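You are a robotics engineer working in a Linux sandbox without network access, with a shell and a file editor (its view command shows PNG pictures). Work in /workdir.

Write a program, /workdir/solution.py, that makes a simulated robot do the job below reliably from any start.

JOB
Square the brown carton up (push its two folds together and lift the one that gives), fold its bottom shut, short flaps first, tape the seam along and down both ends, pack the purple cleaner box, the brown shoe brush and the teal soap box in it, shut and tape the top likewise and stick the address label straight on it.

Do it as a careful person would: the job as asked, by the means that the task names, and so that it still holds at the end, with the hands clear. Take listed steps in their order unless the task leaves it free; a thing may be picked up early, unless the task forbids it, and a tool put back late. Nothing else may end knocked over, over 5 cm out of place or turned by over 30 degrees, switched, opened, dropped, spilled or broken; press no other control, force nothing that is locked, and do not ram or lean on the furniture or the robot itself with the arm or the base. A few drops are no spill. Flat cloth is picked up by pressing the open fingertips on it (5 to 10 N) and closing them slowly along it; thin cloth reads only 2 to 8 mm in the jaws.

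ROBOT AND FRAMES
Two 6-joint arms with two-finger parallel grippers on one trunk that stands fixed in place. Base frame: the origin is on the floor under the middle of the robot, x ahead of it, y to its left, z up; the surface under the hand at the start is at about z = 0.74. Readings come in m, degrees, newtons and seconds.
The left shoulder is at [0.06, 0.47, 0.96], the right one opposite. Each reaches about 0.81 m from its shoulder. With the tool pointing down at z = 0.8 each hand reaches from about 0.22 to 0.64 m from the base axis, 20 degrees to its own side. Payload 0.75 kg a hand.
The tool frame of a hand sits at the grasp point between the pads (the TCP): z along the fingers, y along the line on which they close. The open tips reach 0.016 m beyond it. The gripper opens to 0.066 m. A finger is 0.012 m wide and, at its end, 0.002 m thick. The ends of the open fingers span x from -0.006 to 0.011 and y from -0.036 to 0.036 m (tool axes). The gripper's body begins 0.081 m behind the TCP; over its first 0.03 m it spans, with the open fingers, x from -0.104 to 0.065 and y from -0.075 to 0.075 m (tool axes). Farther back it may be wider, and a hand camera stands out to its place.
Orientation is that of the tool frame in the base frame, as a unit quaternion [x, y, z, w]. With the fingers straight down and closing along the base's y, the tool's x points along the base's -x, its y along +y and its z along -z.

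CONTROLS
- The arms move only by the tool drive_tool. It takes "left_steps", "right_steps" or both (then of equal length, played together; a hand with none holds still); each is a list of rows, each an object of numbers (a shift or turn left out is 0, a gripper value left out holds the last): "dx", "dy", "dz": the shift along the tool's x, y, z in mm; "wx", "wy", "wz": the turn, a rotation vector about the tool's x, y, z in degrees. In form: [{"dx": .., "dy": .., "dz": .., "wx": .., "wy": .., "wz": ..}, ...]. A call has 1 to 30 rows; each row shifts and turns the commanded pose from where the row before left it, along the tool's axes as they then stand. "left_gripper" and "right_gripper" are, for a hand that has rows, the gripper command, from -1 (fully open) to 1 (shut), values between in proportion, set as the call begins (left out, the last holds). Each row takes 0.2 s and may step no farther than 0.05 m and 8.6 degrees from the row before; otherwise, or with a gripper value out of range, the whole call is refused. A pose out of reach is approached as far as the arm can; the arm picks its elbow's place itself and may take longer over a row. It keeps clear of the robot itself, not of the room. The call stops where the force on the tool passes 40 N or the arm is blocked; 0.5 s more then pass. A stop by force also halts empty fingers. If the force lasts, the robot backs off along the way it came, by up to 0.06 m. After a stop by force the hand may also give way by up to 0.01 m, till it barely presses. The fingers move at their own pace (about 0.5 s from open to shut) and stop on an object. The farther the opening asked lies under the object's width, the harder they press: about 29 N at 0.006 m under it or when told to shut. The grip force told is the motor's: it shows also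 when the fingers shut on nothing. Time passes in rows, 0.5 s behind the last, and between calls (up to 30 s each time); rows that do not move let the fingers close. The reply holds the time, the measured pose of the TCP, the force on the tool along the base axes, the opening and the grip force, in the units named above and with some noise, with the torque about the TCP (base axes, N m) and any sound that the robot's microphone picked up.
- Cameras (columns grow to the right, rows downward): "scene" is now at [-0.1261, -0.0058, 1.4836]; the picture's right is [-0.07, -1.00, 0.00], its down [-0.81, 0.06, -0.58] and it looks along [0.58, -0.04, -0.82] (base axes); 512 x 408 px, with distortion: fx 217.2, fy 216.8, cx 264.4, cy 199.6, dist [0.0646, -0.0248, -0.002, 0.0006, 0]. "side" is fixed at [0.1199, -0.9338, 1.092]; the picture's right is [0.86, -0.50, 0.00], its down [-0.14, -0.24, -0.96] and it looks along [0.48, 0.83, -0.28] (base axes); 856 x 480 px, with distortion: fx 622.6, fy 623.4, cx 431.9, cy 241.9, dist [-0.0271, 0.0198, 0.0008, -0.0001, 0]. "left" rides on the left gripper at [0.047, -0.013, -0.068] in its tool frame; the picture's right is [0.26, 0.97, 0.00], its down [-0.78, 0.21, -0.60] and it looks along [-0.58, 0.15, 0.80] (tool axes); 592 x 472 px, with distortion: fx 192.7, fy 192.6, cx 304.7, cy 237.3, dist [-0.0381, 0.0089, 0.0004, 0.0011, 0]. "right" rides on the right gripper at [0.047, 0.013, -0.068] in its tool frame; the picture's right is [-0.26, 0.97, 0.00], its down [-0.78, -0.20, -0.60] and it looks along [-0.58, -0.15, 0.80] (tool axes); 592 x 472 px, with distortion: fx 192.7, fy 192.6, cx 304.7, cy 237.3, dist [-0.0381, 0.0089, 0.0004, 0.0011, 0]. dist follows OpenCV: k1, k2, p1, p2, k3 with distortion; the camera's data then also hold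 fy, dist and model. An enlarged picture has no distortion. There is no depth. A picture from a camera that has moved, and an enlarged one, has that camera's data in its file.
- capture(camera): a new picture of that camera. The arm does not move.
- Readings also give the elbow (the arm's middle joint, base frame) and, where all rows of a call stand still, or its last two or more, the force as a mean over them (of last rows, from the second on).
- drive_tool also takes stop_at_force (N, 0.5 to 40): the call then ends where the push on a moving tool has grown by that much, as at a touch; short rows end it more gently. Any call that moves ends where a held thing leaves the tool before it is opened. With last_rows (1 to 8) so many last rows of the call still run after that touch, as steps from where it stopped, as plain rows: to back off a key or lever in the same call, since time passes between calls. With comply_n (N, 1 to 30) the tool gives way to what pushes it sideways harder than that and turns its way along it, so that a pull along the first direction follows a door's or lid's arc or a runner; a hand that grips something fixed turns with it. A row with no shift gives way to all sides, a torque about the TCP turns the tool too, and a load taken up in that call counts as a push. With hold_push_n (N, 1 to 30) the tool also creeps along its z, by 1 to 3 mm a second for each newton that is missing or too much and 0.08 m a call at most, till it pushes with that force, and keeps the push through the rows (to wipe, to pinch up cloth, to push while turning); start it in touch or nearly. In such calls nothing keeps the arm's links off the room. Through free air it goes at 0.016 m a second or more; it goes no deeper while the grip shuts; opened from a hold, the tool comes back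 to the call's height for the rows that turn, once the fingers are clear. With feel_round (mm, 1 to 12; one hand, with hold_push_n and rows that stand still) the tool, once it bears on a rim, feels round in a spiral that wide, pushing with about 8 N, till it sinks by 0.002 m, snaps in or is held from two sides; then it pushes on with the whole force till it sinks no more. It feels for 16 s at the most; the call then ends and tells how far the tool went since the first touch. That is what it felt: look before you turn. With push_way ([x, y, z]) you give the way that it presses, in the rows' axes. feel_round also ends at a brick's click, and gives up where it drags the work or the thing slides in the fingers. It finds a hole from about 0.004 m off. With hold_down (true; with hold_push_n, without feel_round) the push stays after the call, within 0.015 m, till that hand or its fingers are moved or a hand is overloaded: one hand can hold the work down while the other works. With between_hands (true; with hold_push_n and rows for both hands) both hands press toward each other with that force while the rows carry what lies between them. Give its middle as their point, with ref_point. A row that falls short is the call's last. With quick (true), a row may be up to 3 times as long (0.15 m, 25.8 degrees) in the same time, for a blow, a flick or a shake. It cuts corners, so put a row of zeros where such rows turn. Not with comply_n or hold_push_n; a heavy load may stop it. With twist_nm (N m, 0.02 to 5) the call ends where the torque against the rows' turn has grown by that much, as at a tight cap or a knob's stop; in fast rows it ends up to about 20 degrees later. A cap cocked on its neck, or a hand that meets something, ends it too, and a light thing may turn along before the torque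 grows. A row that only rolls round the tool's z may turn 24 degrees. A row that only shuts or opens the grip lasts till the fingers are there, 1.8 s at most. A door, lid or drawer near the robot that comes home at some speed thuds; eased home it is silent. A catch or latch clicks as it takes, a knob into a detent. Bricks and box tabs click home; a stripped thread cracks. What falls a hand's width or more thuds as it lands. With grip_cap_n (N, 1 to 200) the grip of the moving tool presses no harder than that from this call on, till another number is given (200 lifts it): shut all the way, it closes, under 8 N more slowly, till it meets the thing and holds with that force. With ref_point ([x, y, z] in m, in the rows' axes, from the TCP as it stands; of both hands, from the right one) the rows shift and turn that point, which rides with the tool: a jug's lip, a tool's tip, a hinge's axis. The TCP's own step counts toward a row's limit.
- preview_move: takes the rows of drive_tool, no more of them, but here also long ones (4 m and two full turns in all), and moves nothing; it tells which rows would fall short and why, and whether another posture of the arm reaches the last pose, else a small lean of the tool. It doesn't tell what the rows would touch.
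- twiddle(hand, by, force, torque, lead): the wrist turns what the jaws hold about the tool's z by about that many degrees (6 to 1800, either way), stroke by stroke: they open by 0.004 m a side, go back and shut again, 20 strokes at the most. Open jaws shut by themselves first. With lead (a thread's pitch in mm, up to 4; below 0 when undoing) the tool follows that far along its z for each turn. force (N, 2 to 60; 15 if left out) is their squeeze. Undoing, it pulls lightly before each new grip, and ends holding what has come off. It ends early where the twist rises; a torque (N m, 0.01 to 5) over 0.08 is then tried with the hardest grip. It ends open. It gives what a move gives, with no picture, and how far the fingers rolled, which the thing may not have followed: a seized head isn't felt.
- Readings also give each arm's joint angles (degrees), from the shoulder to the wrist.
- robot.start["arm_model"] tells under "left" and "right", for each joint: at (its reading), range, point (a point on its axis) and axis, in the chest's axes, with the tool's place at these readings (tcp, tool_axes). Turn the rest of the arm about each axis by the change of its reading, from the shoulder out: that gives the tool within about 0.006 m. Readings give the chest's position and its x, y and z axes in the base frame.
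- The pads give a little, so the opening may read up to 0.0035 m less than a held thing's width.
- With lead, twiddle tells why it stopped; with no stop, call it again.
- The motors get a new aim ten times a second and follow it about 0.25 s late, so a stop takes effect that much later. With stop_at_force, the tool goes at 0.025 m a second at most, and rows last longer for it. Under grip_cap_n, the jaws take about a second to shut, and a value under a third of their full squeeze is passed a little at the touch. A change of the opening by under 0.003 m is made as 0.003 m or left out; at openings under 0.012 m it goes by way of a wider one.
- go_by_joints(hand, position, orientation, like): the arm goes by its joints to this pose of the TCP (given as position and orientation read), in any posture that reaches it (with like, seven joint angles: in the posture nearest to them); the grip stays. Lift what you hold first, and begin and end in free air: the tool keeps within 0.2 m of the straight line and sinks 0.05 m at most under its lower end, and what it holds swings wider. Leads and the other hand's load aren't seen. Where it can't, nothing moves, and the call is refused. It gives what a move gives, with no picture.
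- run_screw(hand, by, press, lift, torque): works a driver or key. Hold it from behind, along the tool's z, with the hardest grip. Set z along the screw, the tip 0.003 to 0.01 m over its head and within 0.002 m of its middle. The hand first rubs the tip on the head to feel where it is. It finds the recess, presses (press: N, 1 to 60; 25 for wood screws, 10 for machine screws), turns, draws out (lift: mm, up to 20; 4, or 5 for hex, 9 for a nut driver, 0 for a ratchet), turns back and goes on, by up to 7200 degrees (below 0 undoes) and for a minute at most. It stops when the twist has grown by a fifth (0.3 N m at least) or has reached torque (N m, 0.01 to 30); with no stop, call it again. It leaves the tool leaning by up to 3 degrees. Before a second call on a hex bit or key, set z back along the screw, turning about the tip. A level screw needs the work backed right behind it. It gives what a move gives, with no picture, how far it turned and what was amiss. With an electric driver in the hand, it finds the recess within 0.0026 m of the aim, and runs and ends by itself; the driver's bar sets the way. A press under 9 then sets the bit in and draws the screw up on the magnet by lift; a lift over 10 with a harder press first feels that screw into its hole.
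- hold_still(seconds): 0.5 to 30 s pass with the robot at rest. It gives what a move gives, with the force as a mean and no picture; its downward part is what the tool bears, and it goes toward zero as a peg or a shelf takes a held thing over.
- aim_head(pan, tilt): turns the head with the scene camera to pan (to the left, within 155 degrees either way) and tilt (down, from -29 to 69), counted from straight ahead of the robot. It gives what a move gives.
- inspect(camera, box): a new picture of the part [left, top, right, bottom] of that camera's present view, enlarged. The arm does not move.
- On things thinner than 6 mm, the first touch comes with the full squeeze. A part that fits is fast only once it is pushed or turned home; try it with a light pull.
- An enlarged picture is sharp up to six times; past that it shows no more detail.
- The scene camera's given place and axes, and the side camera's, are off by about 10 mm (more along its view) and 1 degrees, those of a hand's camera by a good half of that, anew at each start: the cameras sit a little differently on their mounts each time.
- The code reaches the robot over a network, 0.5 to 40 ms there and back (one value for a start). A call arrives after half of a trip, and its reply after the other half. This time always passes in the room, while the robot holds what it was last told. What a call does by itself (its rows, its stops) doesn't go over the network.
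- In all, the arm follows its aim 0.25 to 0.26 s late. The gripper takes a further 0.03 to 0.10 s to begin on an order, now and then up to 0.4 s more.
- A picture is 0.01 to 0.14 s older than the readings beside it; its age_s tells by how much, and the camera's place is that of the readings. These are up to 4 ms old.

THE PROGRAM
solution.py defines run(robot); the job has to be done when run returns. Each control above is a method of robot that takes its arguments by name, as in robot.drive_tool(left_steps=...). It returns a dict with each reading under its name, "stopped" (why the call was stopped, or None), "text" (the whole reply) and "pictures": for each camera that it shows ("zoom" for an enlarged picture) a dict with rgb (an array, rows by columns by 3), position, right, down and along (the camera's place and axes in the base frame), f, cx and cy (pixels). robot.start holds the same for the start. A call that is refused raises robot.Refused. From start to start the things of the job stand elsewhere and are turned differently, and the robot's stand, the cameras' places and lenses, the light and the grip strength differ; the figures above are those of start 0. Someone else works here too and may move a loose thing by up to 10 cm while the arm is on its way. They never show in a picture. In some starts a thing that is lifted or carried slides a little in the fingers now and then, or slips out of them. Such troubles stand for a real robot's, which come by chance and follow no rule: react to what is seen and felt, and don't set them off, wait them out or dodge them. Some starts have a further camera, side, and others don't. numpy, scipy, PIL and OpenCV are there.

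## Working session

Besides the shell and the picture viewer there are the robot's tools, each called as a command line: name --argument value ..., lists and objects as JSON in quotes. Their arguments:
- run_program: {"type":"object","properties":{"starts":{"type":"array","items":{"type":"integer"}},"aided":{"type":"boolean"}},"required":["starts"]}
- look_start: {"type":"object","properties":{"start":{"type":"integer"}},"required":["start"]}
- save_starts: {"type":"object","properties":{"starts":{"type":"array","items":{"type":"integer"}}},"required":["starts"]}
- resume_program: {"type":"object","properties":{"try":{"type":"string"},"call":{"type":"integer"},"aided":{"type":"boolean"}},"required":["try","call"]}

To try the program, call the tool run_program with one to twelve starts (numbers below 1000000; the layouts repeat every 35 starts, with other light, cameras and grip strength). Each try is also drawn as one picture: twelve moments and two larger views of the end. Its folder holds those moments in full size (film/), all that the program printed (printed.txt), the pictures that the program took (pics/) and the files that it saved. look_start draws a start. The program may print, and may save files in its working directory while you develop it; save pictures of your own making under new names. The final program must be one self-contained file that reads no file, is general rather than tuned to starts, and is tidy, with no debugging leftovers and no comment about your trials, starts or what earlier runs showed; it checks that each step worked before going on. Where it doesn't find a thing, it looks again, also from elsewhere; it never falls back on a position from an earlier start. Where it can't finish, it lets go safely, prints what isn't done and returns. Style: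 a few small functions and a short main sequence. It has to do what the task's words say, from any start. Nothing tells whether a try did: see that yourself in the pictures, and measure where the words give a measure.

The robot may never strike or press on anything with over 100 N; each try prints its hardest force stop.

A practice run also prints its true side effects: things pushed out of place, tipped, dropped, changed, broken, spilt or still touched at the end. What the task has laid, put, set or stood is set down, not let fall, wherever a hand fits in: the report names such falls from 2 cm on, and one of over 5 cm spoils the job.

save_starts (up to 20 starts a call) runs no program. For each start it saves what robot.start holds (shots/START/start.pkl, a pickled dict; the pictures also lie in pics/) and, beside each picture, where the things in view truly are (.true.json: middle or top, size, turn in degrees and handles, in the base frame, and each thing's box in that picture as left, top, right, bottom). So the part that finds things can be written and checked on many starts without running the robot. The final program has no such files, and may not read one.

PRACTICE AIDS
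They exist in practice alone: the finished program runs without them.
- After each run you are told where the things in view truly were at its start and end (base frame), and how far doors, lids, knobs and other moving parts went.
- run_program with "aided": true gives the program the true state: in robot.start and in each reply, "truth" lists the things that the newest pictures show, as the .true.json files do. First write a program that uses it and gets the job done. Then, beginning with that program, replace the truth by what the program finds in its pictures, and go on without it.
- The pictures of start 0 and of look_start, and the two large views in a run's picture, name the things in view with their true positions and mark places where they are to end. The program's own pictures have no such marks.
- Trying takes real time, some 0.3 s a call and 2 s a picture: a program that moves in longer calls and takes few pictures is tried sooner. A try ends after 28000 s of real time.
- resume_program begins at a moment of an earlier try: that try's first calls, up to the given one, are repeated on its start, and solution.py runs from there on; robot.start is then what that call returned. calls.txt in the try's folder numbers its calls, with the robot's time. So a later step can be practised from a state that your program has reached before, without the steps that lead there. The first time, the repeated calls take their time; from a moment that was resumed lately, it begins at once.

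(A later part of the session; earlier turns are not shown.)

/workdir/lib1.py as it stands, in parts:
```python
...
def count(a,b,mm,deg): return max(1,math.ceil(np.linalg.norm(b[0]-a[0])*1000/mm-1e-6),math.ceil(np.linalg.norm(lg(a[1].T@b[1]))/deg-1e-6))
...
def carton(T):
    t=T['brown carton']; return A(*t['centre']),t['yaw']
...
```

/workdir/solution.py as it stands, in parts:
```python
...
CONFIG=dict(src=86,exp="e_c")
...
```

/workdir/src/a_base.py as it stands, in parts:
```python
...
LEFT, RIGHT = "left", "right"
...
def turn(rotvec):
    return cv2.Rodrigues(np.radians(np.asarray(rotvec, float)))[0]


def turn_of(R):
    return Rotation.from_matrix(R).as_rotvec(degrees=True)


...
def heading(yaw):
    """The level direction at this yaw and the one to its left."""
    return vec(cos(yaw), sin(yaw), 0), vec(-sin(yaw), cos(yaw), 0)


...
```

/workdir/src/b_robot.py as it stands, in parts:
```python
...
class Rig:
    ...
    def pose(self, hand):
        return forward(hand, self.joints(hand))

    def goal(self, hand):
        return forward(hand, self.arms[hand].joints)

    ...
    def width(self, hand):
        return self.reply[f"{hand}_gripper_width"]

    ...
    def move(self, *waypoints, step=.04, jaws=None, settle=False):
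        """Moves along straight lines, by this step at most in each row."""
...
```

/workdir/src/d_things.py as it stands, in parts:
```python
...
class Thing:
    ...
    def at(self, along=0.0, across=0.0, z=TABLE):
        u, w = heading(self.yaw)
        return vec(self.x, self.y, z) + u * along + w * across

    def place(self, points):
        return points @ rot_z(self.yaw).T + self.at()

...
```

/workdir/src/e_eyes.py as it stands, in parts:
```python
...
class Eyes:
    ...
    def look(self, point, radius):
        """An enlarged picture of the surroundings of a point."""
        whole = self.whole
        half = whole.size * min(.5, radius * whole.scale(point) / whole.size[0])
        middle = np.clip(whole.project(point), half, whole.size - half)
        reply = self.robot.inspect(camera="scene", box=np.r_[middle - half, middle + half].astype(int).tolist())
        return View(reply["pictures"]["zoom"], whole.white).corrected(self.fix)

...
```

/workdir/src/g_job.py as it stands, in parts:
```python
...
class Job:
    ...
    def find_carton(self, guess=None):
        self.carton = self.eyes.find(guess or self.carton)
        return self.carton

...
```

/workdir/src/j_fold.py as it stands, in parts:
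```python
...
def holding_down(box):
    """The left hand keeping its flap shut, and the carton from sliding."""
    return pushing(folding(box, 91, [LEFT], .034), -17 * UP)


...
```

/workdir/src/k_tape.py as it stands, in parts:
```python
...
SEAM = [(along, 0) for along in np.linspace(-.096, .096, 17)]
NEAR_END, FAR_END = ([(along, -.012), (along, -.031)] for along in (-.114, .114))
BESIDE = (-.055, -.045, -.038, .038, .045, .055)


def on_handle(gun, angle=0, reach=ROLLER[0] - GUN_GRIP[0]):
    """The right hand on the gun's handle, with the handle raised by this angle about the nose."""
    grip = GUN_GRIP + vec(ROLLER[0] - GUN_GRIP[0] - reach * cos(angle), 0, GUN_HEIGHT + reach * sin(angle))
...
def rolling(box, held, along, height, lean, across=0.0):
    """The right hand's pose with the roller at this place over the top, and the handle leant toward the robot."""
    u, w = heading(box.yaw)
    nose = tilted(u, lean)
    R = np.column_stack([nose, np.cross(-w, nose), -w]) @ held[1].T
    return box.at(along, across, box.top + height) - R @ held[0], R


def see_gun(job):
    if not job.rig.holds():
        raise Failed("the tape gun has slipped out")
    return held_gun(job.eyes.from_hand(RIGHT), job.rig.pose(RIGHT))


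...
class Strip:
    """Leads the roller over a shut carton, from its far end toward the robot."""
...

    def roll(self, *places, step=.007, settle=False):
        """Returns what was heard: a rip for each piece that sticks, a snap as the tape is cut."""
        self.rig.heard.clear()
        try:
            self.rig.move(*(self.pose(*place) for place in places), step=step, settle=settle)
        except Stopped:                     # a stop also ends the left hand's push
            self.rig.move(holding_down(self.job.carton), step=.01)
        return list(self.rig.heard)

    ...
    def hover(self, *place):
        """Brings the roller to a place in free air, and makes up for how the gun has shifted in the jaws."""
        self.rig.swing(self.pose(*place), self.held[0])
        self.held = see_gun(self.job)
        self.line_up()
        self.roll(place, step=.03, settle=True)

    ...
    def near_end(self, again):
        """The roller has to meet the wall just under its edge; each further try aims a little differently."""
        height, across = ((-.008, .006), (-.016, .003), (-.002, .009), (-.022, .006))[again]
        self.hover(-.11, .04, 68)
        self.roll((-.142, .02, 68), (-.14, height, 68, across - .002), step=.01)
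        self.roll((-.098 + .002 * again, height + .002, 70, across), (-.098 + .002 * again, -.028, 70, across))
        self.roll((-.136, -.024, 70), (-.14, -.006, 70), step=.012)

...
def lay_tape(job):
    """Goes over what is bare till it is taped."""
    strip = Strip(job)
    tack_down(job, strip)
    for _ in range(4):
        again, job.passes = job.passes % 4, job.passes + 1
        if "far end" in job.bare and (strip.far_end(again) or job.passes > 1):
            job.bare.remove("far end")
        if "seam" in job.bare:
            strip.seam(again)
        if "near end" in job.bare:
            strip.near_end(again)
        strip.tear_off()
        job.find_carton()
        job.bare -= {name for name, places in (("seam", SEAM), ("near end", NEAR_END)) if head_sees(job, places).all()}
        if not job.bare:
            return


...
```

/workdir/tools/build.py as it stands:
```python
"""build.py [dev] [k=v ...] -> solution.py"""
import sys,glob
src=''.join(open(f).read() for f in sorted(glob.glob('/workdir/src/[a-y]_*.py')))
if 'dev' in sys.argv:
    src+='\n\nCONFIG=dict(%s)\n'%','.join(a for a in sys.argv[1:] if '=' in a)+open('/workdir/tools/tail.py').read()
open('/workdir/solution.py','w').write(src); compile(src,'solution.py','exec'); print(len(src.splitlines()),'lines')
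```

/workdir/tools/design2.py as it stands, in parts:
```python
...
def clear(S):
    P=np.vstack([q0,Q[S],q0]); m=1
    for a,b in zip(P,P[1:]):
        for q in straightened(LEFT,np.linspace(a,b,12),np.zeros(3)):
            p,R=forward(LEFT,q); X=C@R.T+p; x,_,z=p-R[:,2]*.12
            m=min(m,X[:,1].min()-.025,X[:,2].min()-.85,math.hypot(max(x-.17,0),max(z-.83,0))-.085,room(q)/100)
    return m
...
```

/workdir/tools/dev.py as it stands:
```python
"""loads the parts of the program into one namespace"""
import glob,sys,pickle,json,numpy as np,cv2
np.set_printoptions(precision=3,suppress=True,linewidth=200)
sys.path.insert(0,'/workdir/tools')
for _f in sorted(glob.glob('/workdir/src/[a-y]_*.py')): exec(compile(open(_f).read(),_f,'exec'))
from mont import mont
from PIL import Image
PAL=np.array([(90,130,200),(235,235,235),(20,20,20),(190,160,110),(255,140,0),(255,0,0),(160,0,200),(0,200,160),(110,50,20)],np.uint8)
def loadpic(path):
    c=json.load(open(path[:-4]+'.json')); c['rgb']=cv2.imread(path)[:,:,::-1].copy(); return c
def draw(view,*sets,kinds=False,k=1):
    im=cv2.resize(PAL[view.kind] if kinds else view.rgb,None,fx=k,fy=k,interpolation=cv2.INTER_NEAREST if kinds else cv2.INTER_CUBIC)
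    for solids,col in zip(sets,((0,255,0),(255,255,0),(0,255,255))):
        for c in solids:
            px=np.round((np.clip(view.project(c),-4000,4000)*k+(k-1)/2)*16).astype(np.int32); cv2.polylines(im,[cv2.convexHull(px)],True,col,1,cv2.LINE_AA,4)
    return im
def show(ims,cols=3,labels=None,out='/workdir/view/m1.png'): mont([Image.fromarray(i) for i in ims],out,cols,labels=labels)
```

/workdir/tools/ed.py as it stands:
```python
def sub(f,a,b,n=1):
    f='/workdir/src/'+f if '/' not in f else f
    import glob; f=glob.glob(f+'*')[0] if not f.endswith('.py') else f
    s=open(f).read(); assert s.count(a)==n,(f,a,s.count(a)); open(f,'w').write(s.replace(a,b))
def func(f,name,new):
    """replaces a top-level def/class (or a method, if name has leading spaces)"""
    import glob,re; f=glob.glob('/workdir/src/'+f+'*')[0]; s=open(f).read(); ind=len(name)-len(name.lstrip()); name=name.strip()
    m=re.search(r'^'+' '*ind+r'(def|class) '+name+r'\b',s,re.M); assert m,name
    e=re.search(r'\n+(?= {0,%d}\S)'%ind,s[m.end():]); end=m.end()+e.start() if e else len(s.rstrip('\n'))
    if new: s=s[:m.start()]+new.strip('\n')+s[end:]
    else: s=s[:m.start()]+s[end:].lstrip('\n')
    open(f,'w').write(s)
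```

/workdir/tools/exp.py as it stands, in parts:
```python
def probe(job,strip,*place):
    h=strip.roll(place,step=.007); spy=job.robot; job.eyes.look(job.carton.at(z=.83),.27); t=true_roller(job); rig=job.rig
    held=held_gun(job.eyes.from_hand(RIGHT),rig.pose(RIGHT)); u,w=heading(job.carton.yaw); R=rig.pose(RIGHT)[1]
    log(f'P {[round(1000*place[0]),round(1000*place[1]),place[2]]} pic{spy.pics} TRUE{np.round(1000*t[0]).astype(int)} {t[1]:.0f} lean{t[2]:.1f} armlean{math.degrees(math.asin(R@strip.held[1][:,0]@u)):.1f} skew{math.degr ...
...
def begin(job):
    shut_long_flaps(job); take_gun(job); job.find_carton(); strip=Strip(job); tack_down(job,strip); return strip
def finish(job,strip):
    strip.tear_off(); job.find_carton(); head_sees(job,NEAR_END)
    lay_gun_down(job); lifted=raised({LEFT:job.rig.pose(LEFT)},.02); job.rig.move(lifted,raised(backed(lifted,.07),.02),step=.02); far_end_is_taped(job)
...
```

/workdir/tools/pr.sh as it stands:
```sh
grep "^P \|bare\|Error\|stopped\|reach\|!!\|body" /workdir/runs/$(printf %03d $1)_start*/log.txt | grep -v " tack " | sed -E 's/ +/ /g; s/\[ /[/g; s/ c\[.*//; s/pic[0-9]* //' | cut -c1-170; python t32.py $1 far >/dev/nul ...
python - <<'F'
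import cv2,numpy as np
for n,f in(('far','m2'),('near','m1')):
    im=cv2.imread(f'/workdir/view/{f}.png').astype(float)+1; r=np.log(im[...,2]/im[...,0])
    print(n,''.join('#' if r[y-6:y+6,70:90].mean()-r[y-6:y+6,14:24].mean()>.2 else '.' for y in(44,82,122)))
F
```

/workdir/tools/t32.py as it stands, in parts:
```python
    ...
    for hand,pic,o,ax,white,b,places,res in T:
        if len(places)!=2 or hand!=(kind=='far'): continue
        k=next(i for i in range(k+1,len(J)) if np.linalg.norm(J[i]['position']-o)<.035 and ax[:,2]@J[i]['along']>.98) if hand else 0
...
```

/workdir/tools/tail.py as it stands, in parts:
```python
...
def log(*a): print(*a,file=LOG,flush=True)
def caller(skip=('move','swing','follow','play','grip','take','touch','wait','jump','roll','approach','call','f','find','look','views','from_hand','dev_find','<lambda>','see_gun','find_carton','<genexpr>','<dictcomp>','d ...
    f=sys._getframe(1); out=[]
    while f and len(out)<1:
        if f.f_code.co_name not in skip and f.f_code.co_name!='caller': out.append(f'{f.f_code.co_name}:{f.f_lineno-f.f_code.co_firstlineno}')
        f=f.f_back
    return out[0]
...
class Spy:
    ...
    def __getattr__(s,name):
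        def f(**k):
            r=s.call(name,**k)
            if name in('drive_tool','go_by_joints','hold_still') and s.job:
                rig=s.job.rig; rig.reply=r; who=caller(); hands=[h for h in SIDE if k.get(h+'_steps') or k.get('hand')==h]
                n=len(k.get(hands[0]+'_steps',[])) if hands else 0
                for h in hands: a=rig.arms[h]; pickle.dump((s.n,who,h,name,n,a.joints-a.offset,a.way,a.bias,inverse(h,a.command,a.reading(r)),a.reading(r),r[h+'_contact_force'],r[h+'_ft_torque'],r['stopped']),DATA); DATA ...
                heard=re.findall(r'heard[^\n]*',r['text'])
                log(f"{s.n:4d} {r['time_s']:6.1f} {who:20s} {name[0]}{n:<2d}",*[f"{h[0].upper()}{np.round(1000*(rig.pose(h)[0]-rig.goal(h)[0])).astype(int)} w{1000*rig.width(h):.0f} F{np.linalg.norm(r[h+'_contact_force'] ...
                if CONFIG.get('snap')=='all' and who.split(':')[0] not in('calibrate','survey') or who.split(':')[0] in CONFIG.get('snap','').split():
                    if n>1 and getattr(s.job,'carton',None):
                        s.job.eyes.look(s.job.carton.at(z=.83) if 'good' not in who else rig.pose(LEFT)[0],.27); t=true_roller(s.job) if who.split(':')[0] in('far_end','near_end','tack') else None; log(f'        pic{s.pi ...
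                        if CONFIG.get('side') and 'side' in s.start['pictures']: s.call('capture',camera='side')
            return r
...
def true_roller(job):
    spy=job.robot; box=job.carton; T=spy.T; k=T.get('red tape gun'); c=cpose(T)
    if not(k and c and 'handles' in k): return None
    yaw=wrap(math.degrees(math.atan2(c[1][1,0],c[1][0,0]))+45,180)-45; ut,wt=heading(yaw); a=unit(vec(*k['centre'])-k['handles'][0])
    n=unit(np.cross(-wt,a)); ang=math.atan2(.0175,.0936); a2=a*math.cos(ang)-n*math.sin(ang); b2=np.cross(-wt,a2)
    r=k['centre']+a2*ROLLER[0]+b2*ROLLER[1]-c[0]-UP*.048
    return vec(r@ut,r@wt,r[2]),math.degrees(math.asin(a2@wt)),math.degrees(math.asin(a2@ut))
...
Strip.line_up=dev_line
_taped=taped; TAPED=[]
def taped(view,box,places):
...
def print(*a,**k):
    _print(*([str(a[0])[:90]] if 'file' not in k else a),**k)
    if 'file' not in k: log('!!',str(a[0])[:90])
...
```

```bash
cd /workdir/tools; sed -i 's/s\/uz\.\*\/\//s\/ c\\[.*\/\//' pr.sh; bash pr.sh 90
```

```text
P [110, -6, -6] TRUE[126 2 -17] 0 lean-3.0 armlean-5.6 skew-1 sag45 w22.0 F21 T-0.08 []
P [95, -6, -8] TRUE[124 0 -21] 0 lean-1.0 armlean-7.4 skew-6 sag47 w22.4 F22 T-0.44 []
P [85, -6, -10] TRUE[126 -3 -22] -0 lean-0.2 armlean-8.7 skew-9 sag50 w22.7 F-4 T-1.01 ['rip']
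P [75, -6, -12] TRUE[125 -2 -23] 0 lean-0.5 armlean-9.7 skew-10 sag50 w23.1 F5 T-1.24 []
P [65, -6, -14] TRUE[125 -6 -25] -1 lean0.2 armlean-11.1 skew-12 sag49 w24.5 F4 T-1.29 []
P [65, -10, -14] TRUE[127 -7 -28] -2 lean0.4 armlean-11.7 skew-13 sag49 w24.5 F7 T-0.72 []
P [65, -14, -14] TRUE[127 -7 -33] -2 lean0.4 armlean-11.8 skew-12 sag49 w24.8 F7 T-0.70 []
P [65, -18, -14] TRUE[127 -7 -37] -2 lean0.4 armlean-11.9 skew-13 sag49 w24.8 F7 T-0.65 []
P [65, -22, -14] TRUE[127 -7 -40] -2 lean0.4 armlean-11.9 skew-12 sag49 w24.8 F5 T-0.68 []
P [65, -18, -14] TRUE[127 -11 -41] -3 lean0.6 armlean-11.9 skew-12 sag49 w24.8 F4 T-0.88 []
P [65, -14, -14] TRUE[125 -12 -36] -3 lean-0.1 armlean-11.9 skew-13 sag49 w24.8 F3 T-0.86 []
P [65, -10, -14] TRUE[126 -14 -31] -3 lean0.1 armlean-11.8 skew-13 sag49 w24.8 F3 T-0.83 []
P [65, -6, -14] TRUE[125 -12 -26] -3 lean-0.1 armlean-11.9 skew-12 sag49 w24.8 F2 T-0.80 []
P [65, -2, -14] TRUE[126 -14 -23] -3 lean0.2 armlean-11.9 skew-13 sag49 w24.8 F3 T-0.77 []
P [65, 2, -14] TRUE[127 -11 -20] -3 lean0.4 armlean-11.9 skew-12 sag49 w24.8 F-12 T-0.85 []
P [65, 6, -14] TRUE[126 -12 -15] -3 lean-0.0 armlean-12.0 skew-13 sag49 w24.8 F-13 T-0.81 []
P [65, 10, -14] TRUE[126 -13 -11] -3 lean0.1 armlean-12.1 skew-12 sag49 w24.8 F-12 T-0.77 []
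 bare near ..
 bare piccap27 far .#
far .#.
near ...
```

```bash
cd /workdir/tools; cat >> exp.py <<'F'
def truth_now(job):
    job.eyes.look(job.carton.at(z=.83),.27); return true_roller(job)[0]
def twisted(strip,twist,*place):
    (p,R)=strip.pose(*place)[RIGHT]; w=heading(strip.job.carton.yaw)[1]
    return {RIGHT:(p,turn(-w*twist)@R)}
def probe2(job,strip,twist,*place):
    old=strip.pose; strip.pose=lambda *p:{RIGHT:(old(*p)[RIGHT][0],turn(-heading(job.carton.yaw)[1]*twist)@old(*p)[RIGHT][1])}
    probe(job,strip,*place); del strip.pose
def e_d(job):
    strip=begin(job)
    strip.hover(.15,.06,0); strip.roll((.147,-.008,-4),step=.035,settle=True)
    dz=-.008-truth_now(job)[2]
    for z in(-.008,-.045,-.026):
        strip.roll((.135,z+dz,-4),step=.02)
        for a,l in ((.095,-8),(.085,-10),(.075,-12),(.065,-14)):
            probe(job,strip,a,z+dz,l)
            if job.rig.heard: break
        strip.roll((.135,z+dz,-4),step=.02)
    strip.roll((.135,.035,0),step=.03); job.find_carton()
    strip.hover(-.11,.04,68); strip.roll((-.142,.02,68),(-.14,-.01,68,.004),step=.01)
    t=truth_now(job); dz=-.01-t[2]; da=-.14-t[0]; log('P',t)
    probe2(job,strip,0,-.123+da,-.008+dz,70,.004)
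    for tw in (4,8,12,16):
        probe2(job,strip,tw,-.123+da,-.008+dz,70,.004)
        if job.rig.heard: break
    for z in(-.02,-.032,-.044): probe2(job,strip,tw,-.123+da,z+dz,70,.004)
    strip.roll((-.14,-.024,70),(-.14,-.006,70),step=.012)
    finish(job,strip)
F
python build.py dev src=86 'exp="e_d"'; grep -n "^def turn" -A4 ../src/a_base.py; grep -n "^def tilted" -A4 ../src/a_base.py;  grep -n "^def heading" -A4 ../src/a_base.py
```

```text
2096 lines
58:def turn(rotvec):
59-    return cv2.Rodrigues(np.radians(np.asarray(rotvec, float)))[0]
60-
61-
62:def turn_of(R):
63-    return Rotation.from_matrix(R).as_rotvec(degrees=True)
64-
65-
66-def rot_x(a):
83:def tilted(toward, angle):
84-    """Straight down, tilted toward a level direction."""
85-    return toward * sin(angle) - UP * cos(angle)
86-
87-
78:def heading(yaw):
79-    """The level direction at this yaw and the one to its left."""
80-    return vec(cos(yaw), sin(yaw), 0), vec(-sin(yaw), cos(yaw), 0)
81-
82-
```

resume_program --try "086_start20" --call 170 --aided true

```text
start 20: the program ran to its end; ended at 418 s after 143 calls; force stops 0; side effects: none; picture: runs/091_start20/film.png
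truly, at the start (base frame, m): purple cleaner box middle [0.33, -0.074, 0.761], turned 64.0 degrees; brown carton inside top [0.462, -0.174, 0.818], turned -96.0 degrees; brown shoe brush middle [0.341, 0.095, 0.756], turned -93.0 degrees; teal soap box middle [0.453, 0.012, 0.754], turned 104.0 degrees; address label middle [0.554, 0.046, 0.815], turned -73.0 degrees; brown carton left bottom flap middle [0.426, -0.135, 0.748], turned to 0.0 degrees (shut 90.0, open 0.0); brown carton front bottom flap middle [0.418, -0.169, 0.742], turned to 0.0 degrees (shut 90.0, open 0.0); label feeder middle [0.59, 0.057, 0.777], turned -73.0 degrees; brown carton back bottom flap middle [0.402, -0.318, 0.751], turned to 0.0 degrees (shut 90.0, open 0.0); brown carton left wall middle [0.505, -0.144, 0.748], turned to 2.0 degrees (shut 90.0, open 0.0); brown carton back wall middle [0.485, -0.327, 0.751], turned to 178.0 degrees (shut 90.0, open 0.0); brown carton left top flap middle [0.585, -0.152, 0.748], turned to 0.0 degrees (shut 90.0, open 0.0); brown carton front top flap middle [0.585, -0.188, 0.742], turned to 0.0 degrees (shut 90.0, open 0.0); brown carton back top flap middle [0.568, -0.337, 0.751], turned to 0.0 degrees (shut 90.0, open 0.0); folded teal t-shirt middle [0.428, 0.413, 0.771], turned -89.0 degrees; folded teal t-shirt middle [0.431, 0.417, 0.75], turned -91.0 degrees
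truly, at the end (base frame, m): brown carton middle [0.324, -0.153, 0.861], turned -19.0 degrees; purple cleaner box middle [0.401, 0.593, 0.761], turned -180.0 degrees; brown carton inside top [0.348, -0.08, 0.901], turned -19.0 degrees; brown shoe brush middle [0.485, 0.266, 0.756], turned 2.0 degrees; teal soap box middle [0.561, 0.597, 0.754], turned 91.0 degrees; address label middle [0.554, 0.046, 0.815], turned -73.0 degrees; brown carton back bottom flap middle [0.363, -0.044, 0.907], turned to 90.9 degrees (shut 90.0, open 0.0); brown carton back wall middle [0.375, -0.008, 0.861], turned to 91.0 degrees (shut 90.0, open 0.0); brown carton right bottom flap middle [0.42, -0.104, 0.895], turned to 102.6 degrees (shut 90.0, open 0.0); brown carton left bottom flap middle [0.279, -0.057, 0.898], turned to 97.9 degrees (shut 90.0, open 0.0); brown carton right wall middle [0.456, -0.116, 0.861], turned to 89.0 degrees (shut 90.0, open 0.0); brown carton front bottom flap middle [0.336, -0.117, 0.907], turned to 89.8 degrees (shut 90.0, open 0.0); brown carton left wall middle [0.244, -0.045, 0.861], turned to 89.0 degrees (shut 90.0, open 0.0); brown carton back top flap middle [0.375, -0.009, 0.778], turned to 1.7 degrees (shut 90.0, open 0.0); brown carton right top flap middle [0.456, -0.117, 0.782], turned to -0.0 degrees (shut 90.0, open 0.0); brown carton left top flap middle [0.244, -0.045, 0.782], turned to -0.0 degrees (shut 90.0, open 0.0)
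truly, parts that move: brown carton left bottom flap turns from 90 (shut) to 0 (open) degrees: 0 at the start, 0 to 100 on the way, 97.9 at the end; brown carton front bottom flap turns from 90 (shut) to 0 (open) degrees: 0 at the start, -0.6 to 90.8 on the way, 89.8 at the end; brown carton back bottom flap turns from 90 (shut) to 0 (open) degrees: 0 at the start, -0.4 to 91 on the way, 90.9 at the end; brown carton left wall turns from 90 (shut) to 0 (open) degrees: 2 at the start, 2 to 89.9 on the way, 89 at the end; brown carton back wall turns from 90 (shut) to 0 (open) degrees: 178 at the start, 90.1 to 178 on the way, 91 at the end; brown carton left top flap turns from 90 (shut) to 0 (open) degrees: 0 at the start, 0 to 0 on the way, -0 at the end; brown carton front top flap turns from 90 (shut) to 0 (open) degrees: 0 at the start, -1.1 to 1.3 on the way, -1.1 at the end; brown carton back top flap turns from 90 (shut) to 0 (open) degrees: 0 at the start, -0.1 to 4 on the way, 1.7 at the end
```

```bash
cd /workdir/tools; bash pr.sh 91
```

```text
P [95, -8, -8] TRUE[127 4 -17] 1 lean-1.4 armlean-6.7 skew-4 sag48 w22.0 F21 T-0.52 []
P [85, -8, -10] TRUE[125 1 -21] 1 lean-0.6 armlean-8.8 skew-10 sag52 w22.7 F3 T-0.77 []
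P [75, -8, -12] TRUE[125 0 -24] 1 lean-0.6 armlean-9.9 skew-10 sag51 w23.4 F4 T-1.15 ['rip']
P [95, -45, -8] TRUE[126 3 -57] 1 lean-1.4 armlean-6.9 skew-4 sag48 w22.0 F20 T-0.33 []
P [85, -45, -10] TRUE[126 0 -61] 1 lean-0.1 armlean-8.6 skew-9 sag51 w22.7 F-2 T-0.89 []
P [75, -45, -12] TRUE[125 -4 -61] 0 lean-0.5 armlean-9.8 skew-10 sag51 w23.1 F2 T-1.24 []
P [65, -45, -14] TRUE[126 -4 -64] -0 lean0.3 armlean-11.0 skew-12 sag51 w24.1 F5 T-1.25 []
P [95, -26, -8] TRUE[127 -1 -41] 0 lean-1.0 armlean-7.2 skew-6 sag49 w22.0 F19 T-0.25 []
P [85, -26, -10] TRUE[124 -2 -43] 1 lean-1.2 armlean-8.6 skew-7 sag50 w22.4 F0 T-0.84 []
P [75, -26, -12] TRUE[126 -6 -47] 0 lean-0.5 armlean-9.7 skew-11 sag52 w23.1 F-4 T-1.23 ['rip']
P [-0.135 0.005 -0.005]
P [-128, -13, 70] TRUE[-126 -1 -8] 1 lean70.2 armlean69.6 skew7 sag40 w22.4 F-4 T0.82 []
P [-128, -13, 70] TRUE[-123 -29 3] -6 lean73.4 armlean74.1 skew6 sag40 w22.0 F1 T0.69 []
P [-128, -13, 70] TRUE[-116 -31 17] -7 lean76.9 armlean78.4 skew7 sag32 w22.0 F2 T0.63 []
P [-128, -13, 70] TRUE[-113 -28 29] -6 lean79.8 armlean81.9 skew9 sag27 w22.0 F-1 T0.66 []
P [-128, -13, 70] TRUE[-108 -31 46] -7 lean82.4 armlean85.9 skew6 sag38 w22.0 F-1 T0.66 []
P [-128, -25, 70] TRUE[-109 -29 32] -6 lean82.6 armlean85.9 skew9 sag30 w22.0 F-2 T0.45 []
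P [-128, -37, 70] TRUE[-108 -30 20] -6 lean82.6 armlean85.9 skew6 sag36 w22.0 F-1 T0.54 []
P [-128, -49, 70] TRUE[-107 -30 13] -6 lean83.4 armlean86.7 skew6 sag37 w21.7 F5 T0.50 []
 bare near ..
 bare piccap29 far .#
far .##
near ...
```

```bash
cd /workdir/tools; cat >> exp.py <<'F'
def e_e(job):
    strip=begin(job)
    strip.hover(.15,.06,0); strip.roll((.147,-.008,-4),step=.035,settle=True)
    dz=-.008-truth_now(job)[2]; z=-.006
    for a,l in ((.11,-6),(.095,-8),(.085,-10),(.075,-12),(.065,-14),(.055,-16)):
        probe(job,strip,a,z+dz,l)
        if job.rig.heard: break
        dz+=-.013-true_roller(job)[0][2]
    strip.roll((.135,z+dz-.012,-4),step=.02)
    strip.roll((.135,.035,0),step=.03); job.find_carton()
    strip.hover(-.11,.04,68); strip.roll((-.142,.02,68),(-.14,-.016,68,.004),step=.01)
    t=truth_now(job); dz=-.016-t[2]; da=-.14-t[0]; log('P',t); across=.004
    for a in np.arange(-.126,-.095,-1*-.004):
        probe2(job,strip,0,a+da,-.014+dz,70,across)
        if job.rig.heard: break
        t=true_roller(job)[0]; dz+=-.014-t[2]
    for z in(-.026,-.038,-.05): probe2(job,strip,0,a+da,z+dz,70,.004)
    strip.roll((-.14,-.024,70),(-.14,-.006,70),step=.012)
    finish(job,strip)
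F
python build.py dev src=86 'exp="e_e"'
```

```text
2096 lines
```

resume_program --try "086_start20" --call 170 --aided true

```text
start 20: the program ran to its end; ended at 402 s after 122 calls; force stops 0; side effects: none; picture: runs/092_start20/film.png
truly, at the start (base frame, m): purple cleaner box middle [0.33, -0.074, 0.761], turned 64.0 degrees; brown carton inside top [0.462, -0.174, 0.818], turned -96.0 degrees; brown shoe brush middle [0.341, 0.095, 0.756], turned -93.0 degrees; teal soap box middle [0.453, 0.012, 0.754], turned 104.0 degrees; address label middle [0.554, 0.046, 0.815], turned -73.0 degrees; brown carton left bottom flap middle [0.426, -0.135, 0.748], turned to 0.0 degrees (shut 90.0, open 0.0); brown carton front bottom flap middle [0.418, -0.169, 0.742], turned to 0.0 degrees (shut 90.0, open 0.0); label feeder middle [0.59, 0.057, 0.777], turned -73.0 degrees; brown carton back bottom flap middle [0.402, -0.318, 0.751], turned to 0.0 degrees (shut 90.0, open 0.0); brown carton left wall middle [0.505, -0.144, 0.748], turned to 2.0 degrees (shut 90.0, open 0.0); brown carton back wall middle [0.485, -0.327, 0.751], turned to 178.0 degrees (shut 90.0, open 0.0); brown carton left top flap middle [0.585, -0.152, 0.748], turned to 0.0 degrees (shut 90.0, open 0.0); brown carton front top flap middle [0.585, -0.188, 0.742], turned to 0.0 degrees (shut 90.0, open 0.0); brown carton back top flap middle [0.568, -0.337, 0.751], turned to 0.0 degrees (shut 90.0, open 0.0); folded teal t-shirt middle [0.428, 0.413, 0.771], turned -89.0 degrees; folded teal t-shirt middle [0.431, 0.417, 0.75], turned -91.0 degrees
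truly, at the end (base frame, m): brown carton middle [0.323, -0.153, 0.861], turned -19.0 degrees; purple cleaner box middle [0.401, 0.593, 0.761], turned -180.0 degrees; brown carton inside top [0.348, -0.08, 0.901], turned -19.0 degrees; brown shoe brush middle [0.485, 0.266, 0.756], turned 2.0 degrees; teal soap box middle [0.561, 0.597, 0.754], turned 91.0 degrees; address label middle [0.554, 0.046, 0.815], turned -73.0 degrees; brown carton back bottom flap middle [0.363, -0.044, 0.906], turned to 91.0 degrees (shut 90.0, open 0.0); brown carton back wall middle [0.375, -0.008, 0.861], turned to 90.7 degrees (shut 90.0, open 0.0); brown carton right bottom flap middle [0.419, -0.105, 0.895], turned to 102.7 degrees (shut 90.0, open 0.0); brown carton left bottom flap middle [0.279, -0.056, 0.897], turned to 99.4 degrees (shut 90.0, open 0.0); brown carton right wall middle [0.454, -0.118, 0.861], turned to 89.3 degrees (shut 90.0, open 0.0); brown carton front bottom flap middle [0.335, -0.117, 0.907], turned to 90.1 degrees (shut 90.0, open 0.0); brown carton left wall middle [0.244, -0.043, 0.861], turned to 89.3 degrees (shut 90.0, open 0.0); brown carton back top flap middle [0.375, -0.009, 0.778], turned to 1.3 degrees (shut 90.0, open 0.0); brown carton right top flap middle [0.454, -0.118, 0.782], turned to -0.0 degrees (shut 90.0, open 0.0); brown carton left top flap middle [0.244, -0.043, 0.782], turned to -0.0 degrees (shut 90.0, open 0.0)
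truly, parts that move: brown carton left bottom flap turns from 90 (shut) to 0 (open) degrees: 0 at the start, 0 to 99.5 on the way, 99.4 at the end; brown carton front bottom flap turns from 90 (shut) to 0 (open) degrees: 0 at the start, -0.6 to 90.8 on the way, 90.1 at the end; brown carton back bottom flap turns from 90 (shut) to 0 (open) degrees: 0 at the start, -0.4 to 91 on the way, 91 at the end; brown carton left wall turns from 90 (shut) to 0 (open) degrees: 2 at the start, 2 to 89.9 on the way, 89.3 at the end; brown carton back wall turns from 90 (shut) to 0 (open) degrees: 178 at the start, 90.1 to 178 on the way, 90.7 at the end; brown carton left top flap turns from 90 (shut) to 0 (open) degrees: 0 at the start, 0 to 0 on the way, -0 at the end; brown carton front top flap turns from 90 (shut) to 0 (open) degrees: 0 at the start, -1.1 to 1.3 on the way, -1.1 at the end; brown carton back top flap turns from 90 (shut) to 0 (open) degrees: 0 at the start, -0.1 to 4.3 on the way, 1.3 at the end
```

```bash
cd /workdir/tools; bash pr.sh 92
```

```text
P [110, -3, -6] TRUE[127 1 -12] 0 lean-2.4 armlean-5.5 skew-0 sag47 w22.0 F21 T-0.08 []
P [95, -4, -8] TRUE[126 -2 -17] 0 lean-0.5 armlean-6.9 skew-5 sag47 w22.4 F20 T-0.75 []
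P [85, 1, -10] TRUE[125 -4 -14] -0 lean0.4 armlean-8.5 skew-9 sag50 w23.1 F-13 T-0.95 []
P [75, 2, -12] TRUE[125 -8 -16] -1 lean0.0 armlean-9.8 skew-10 sag48 w23.4 F6 T-1.17 ['rip']
P [-0.14 0.005 -0.017]
P [-126, -13, 70] TRUE[-126 3 -16] 2 lean68.4 armlean69.0 skew2 sag47 w21.7 F-12 T0.26 []
P [-122, -11, 70] TRUE[-126 3 -19] 2 lean66.6 armlean69.3 skew4 sag47 w22.0 F-13 T0.39 []
P [-118, -7, 70] TRUE[-125 1 -20] 1 lean64.8 armlean69.2 skew7 sag45 w22.4 F-14 T0.40 []
P [-114, -1, 70] TRUE[-126 -3 -17] 0 lean63.6 armlean68.8 skew7 sag44 w22.4 F-15 T0.51 []
P [-110, 3, 70] TRUE[-124 -3 -15] 0 lean63.6 armlean68.5 skew7 sag44 w22.7 F-15 T0.72 []
P [-106, 5, 70] TRUE[-126 -4 -16] 0 lean62.3 armlean68.2 skew8 sag43 w23.1 F-16 T0.82 ['rip']
P [-106, -7, 70] TRUE[-127 -7 -29] -1 lean61.6 armlean68.3 skew9 sag40 w23.1 F-5 T0.81 ['rip']
P [-106, -19, 70] TRUE[-127 -12 -42] -2 lean61.1 armlean68.1 skew9 sag41 w23.4 F-7 T0.71 []
P [-106, -31, 70] TRUE[-127 -13 -52] -3 lean61.5 armlean68.2 skew9 sag41 w23.4 F-8 T0.62 ['rip']
 bare near ##
 bare piccap24 far #.
far #..
near ###
```

```bash
cd /workdir/tools
PYTHONPATH=. python - <<'F'
from ed import *
sub('k_','''BESIDE = (-.055, -.045, -.038, .038, .045, .055)
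''','''BESIDE = (-.055, -.045, -.038, .038, .045, .055)
AT_END = .126                               # from the carton's middle to the roller's, when that touches an end
PIECES = (-.016, -.032, -.05)               # the heights at which the pieces of tape on an end are pressed on
BETWEEN = (-.009, -.023, -.057, -.002)      # where else to press if one of them was missed
''')
sub('k_','''def see_gun(job):''','''def on_far_end(height, depth):
    """Where to aim the roller to press at this height: the deeper, the more it sinks and drifts to the right."""
    press = max(depth, 0)
    return AT_END - depth, height + .29 * press, round(-4 - 160 * press), .1 * press


def on_near_end(height, depth):
    """As on the far end; but the robot's platform keeps the hand from going low."""
    press = max(depth, 0)
    return depth - AT_END, max(height + press, -.028), 70, .003 + .3 * press


def see_gun(job):''')
func('k_','    roll','''    def roll(self, *places, step=.007, settle=False):
        try:
            self.rig.move(*(self.pose(*place) for place in places), step=step, settle=settle)
        except Stopped:                     # a stop also ends the left hand's push
            self.rig.move(holding_down(self.job.carton), step=.01)
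''')
func('k_','    far_end','''    def press(self, place, height, depths):
        """Presses the roller on an end, harder and harder till a piece is heard to stick; returns how many did."""
        self.roll(place(height, -.016), step=.012)
        self.rig.heard.clear()
        for depth in depths:
            if "rip" not in self.rig.heard:
                self.roll(place(height, depth))
        self.roll(place(height, 0), place(height, -.016), step=.012)
        return self.rig.heard.count("rip")

    def down_end(self, place, heights, depths):
        """Returns whether all the pieces of an end were heard to stick."""
        stuck = itertools.accumulate(self.press(place, height, depths) for height in heights + BETWEEN)
        return any(count >= len(PIECES) for count in stuck)

    def far_end(self):
        self.hover(.15, .06, 0)
        self.roll((.147, PIECES[-1], -4), step=.035, settle=True)
        heard = self.down_end(on_far_end, PIECES[::-1], (0, .028, .038, .047, .055, .062))
        self.roll((.14, .035, 0), step=.025)
        self.job.find_carton()
        return heard
''')
func('k_','    near_end','''    def near_end(self):
        self.hover(-.11, .04, 68)
        self.roll((-.142, .02, 68), step=.012)
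        self.down_end(on_near_end, PIECES, (0, .01, .015, .02, .025, .03))
        self.roll((-.14, -.006, 70), step=.012)
''')
sub('k_','strip.far_end(again)','strip.far_end()')
sub('k_','strip.near_end(again)','strip.near_end()')
sub('k_',"NEAR_END, FAR_END = ([(along, -.012), (along, -.031)] for along in (-.114, .114))","NEAR_END, FAR_END = ([(along, -.012), (along, -.031), (along, -.051)] for along in (-.114, .114))")
F
sed -i 's/len(places)!=2/len(places) not in(2,3)/' t32.py
python - <<'F'
s=open('tail.py').read()
s=s.replace("_taped=taped; TAPED=[]","""_press=Strip.press
def dev_press(self,place,height,depths):
    job=self.job; rig=self.rig; old=self.roll; seen=[]
    def roll(*p,**k):
        old(*p,**k)
        last=len(p)==1 and not k and ('rip' in rig.heard or p[0]==place(height,depths[-1]))
        if last and CONFIG.get('press'):
            job.eyes.look(job.carton.at(z=.83),.27); t=true_roller(job); u,w=heading(job.carton.yaw); d=[x for x in depths if place(height,x)==p[0]][0]; tw=np.linalg.norm(turn_of(rig.pose(RIGHT)[1]@rig.goal(RIGHT)[1].T))
            seen.append(f"d{1000*d:.0f} "+(f"TRUE{np.round(1000*t[0]).astype(int)} y{t[1]:.0f} l{t[2]:.0f}" if t else '')+f" tw{tw:.1f} w{1000*rig.width(RIGHT):.1f}")
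    self.roll=roll
    try: r=_press(self,place,height,depths)
    finally: del self.roll
    log(f"D {place.__name__[3:-4]} h{1000*height:.0f} sag{math.degrees(math.asin(self.held[1][2,0])):.0f}",*seen,'R'*r); return r
Strip.press=dev_press
_taped=taped; TAPED=[]""")
s=s.replace("'dev_line')","'dev_line','dev_press','press','down_end')")
open('tail.py','w').write(s)
F
cat > st_d.py <<'F'
import sys,glob,re
only=eval(sys.argv[2]) if len(sys.argv)>2 else None
for d in sorted(glob.glob(f'/workdir/runs/{int(sys.argv[1]):03d}_*'),key=lambda x:int(x.split('start')[1])):
    if only and int(d.split('start')[1]) not in only: continue
    out=[];last=None
    for l in open(d+'/log.txt'):
        l=re.sub(r'\[ *','[',re.sub(' +',' ',l)).strip()
        if l.startswith('D '):
            w=l.split()
            if w[1]!=last: out.append(f'\n   {w[1]} {w[3]}:'); last=w[1]
            out.append(w[2][1:]+' '+re.sub(r'TRUE| w\d+\.\d| y-?\d+','',' '.join(w[4:]))+' |')
        elif re.search(r'bare \S+ (far|near)',l): out.append('>'+' '.join(l.split()[2:])); last=None
        elif l.startswith('!!'): out.append('\n   '+l[:60])
        elif l.startswith('== 13'): out.append('\n  TOP')
    print(d.split('start')[1],*out)
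F
python build.py dev press=1 to=6 tries=2; python fake.py 5 x | tail -3
```

```text
2134 lines
park: the cleaner box did not get to its place
park: the cleaner box did not get to its place
Not done: clear the work place; square the carton up; stand it on its top flaps; fold the 
```

```bash
cd /workdir/tools; python build.py dev press=1 tries=4
```

```text
2134 lines
```

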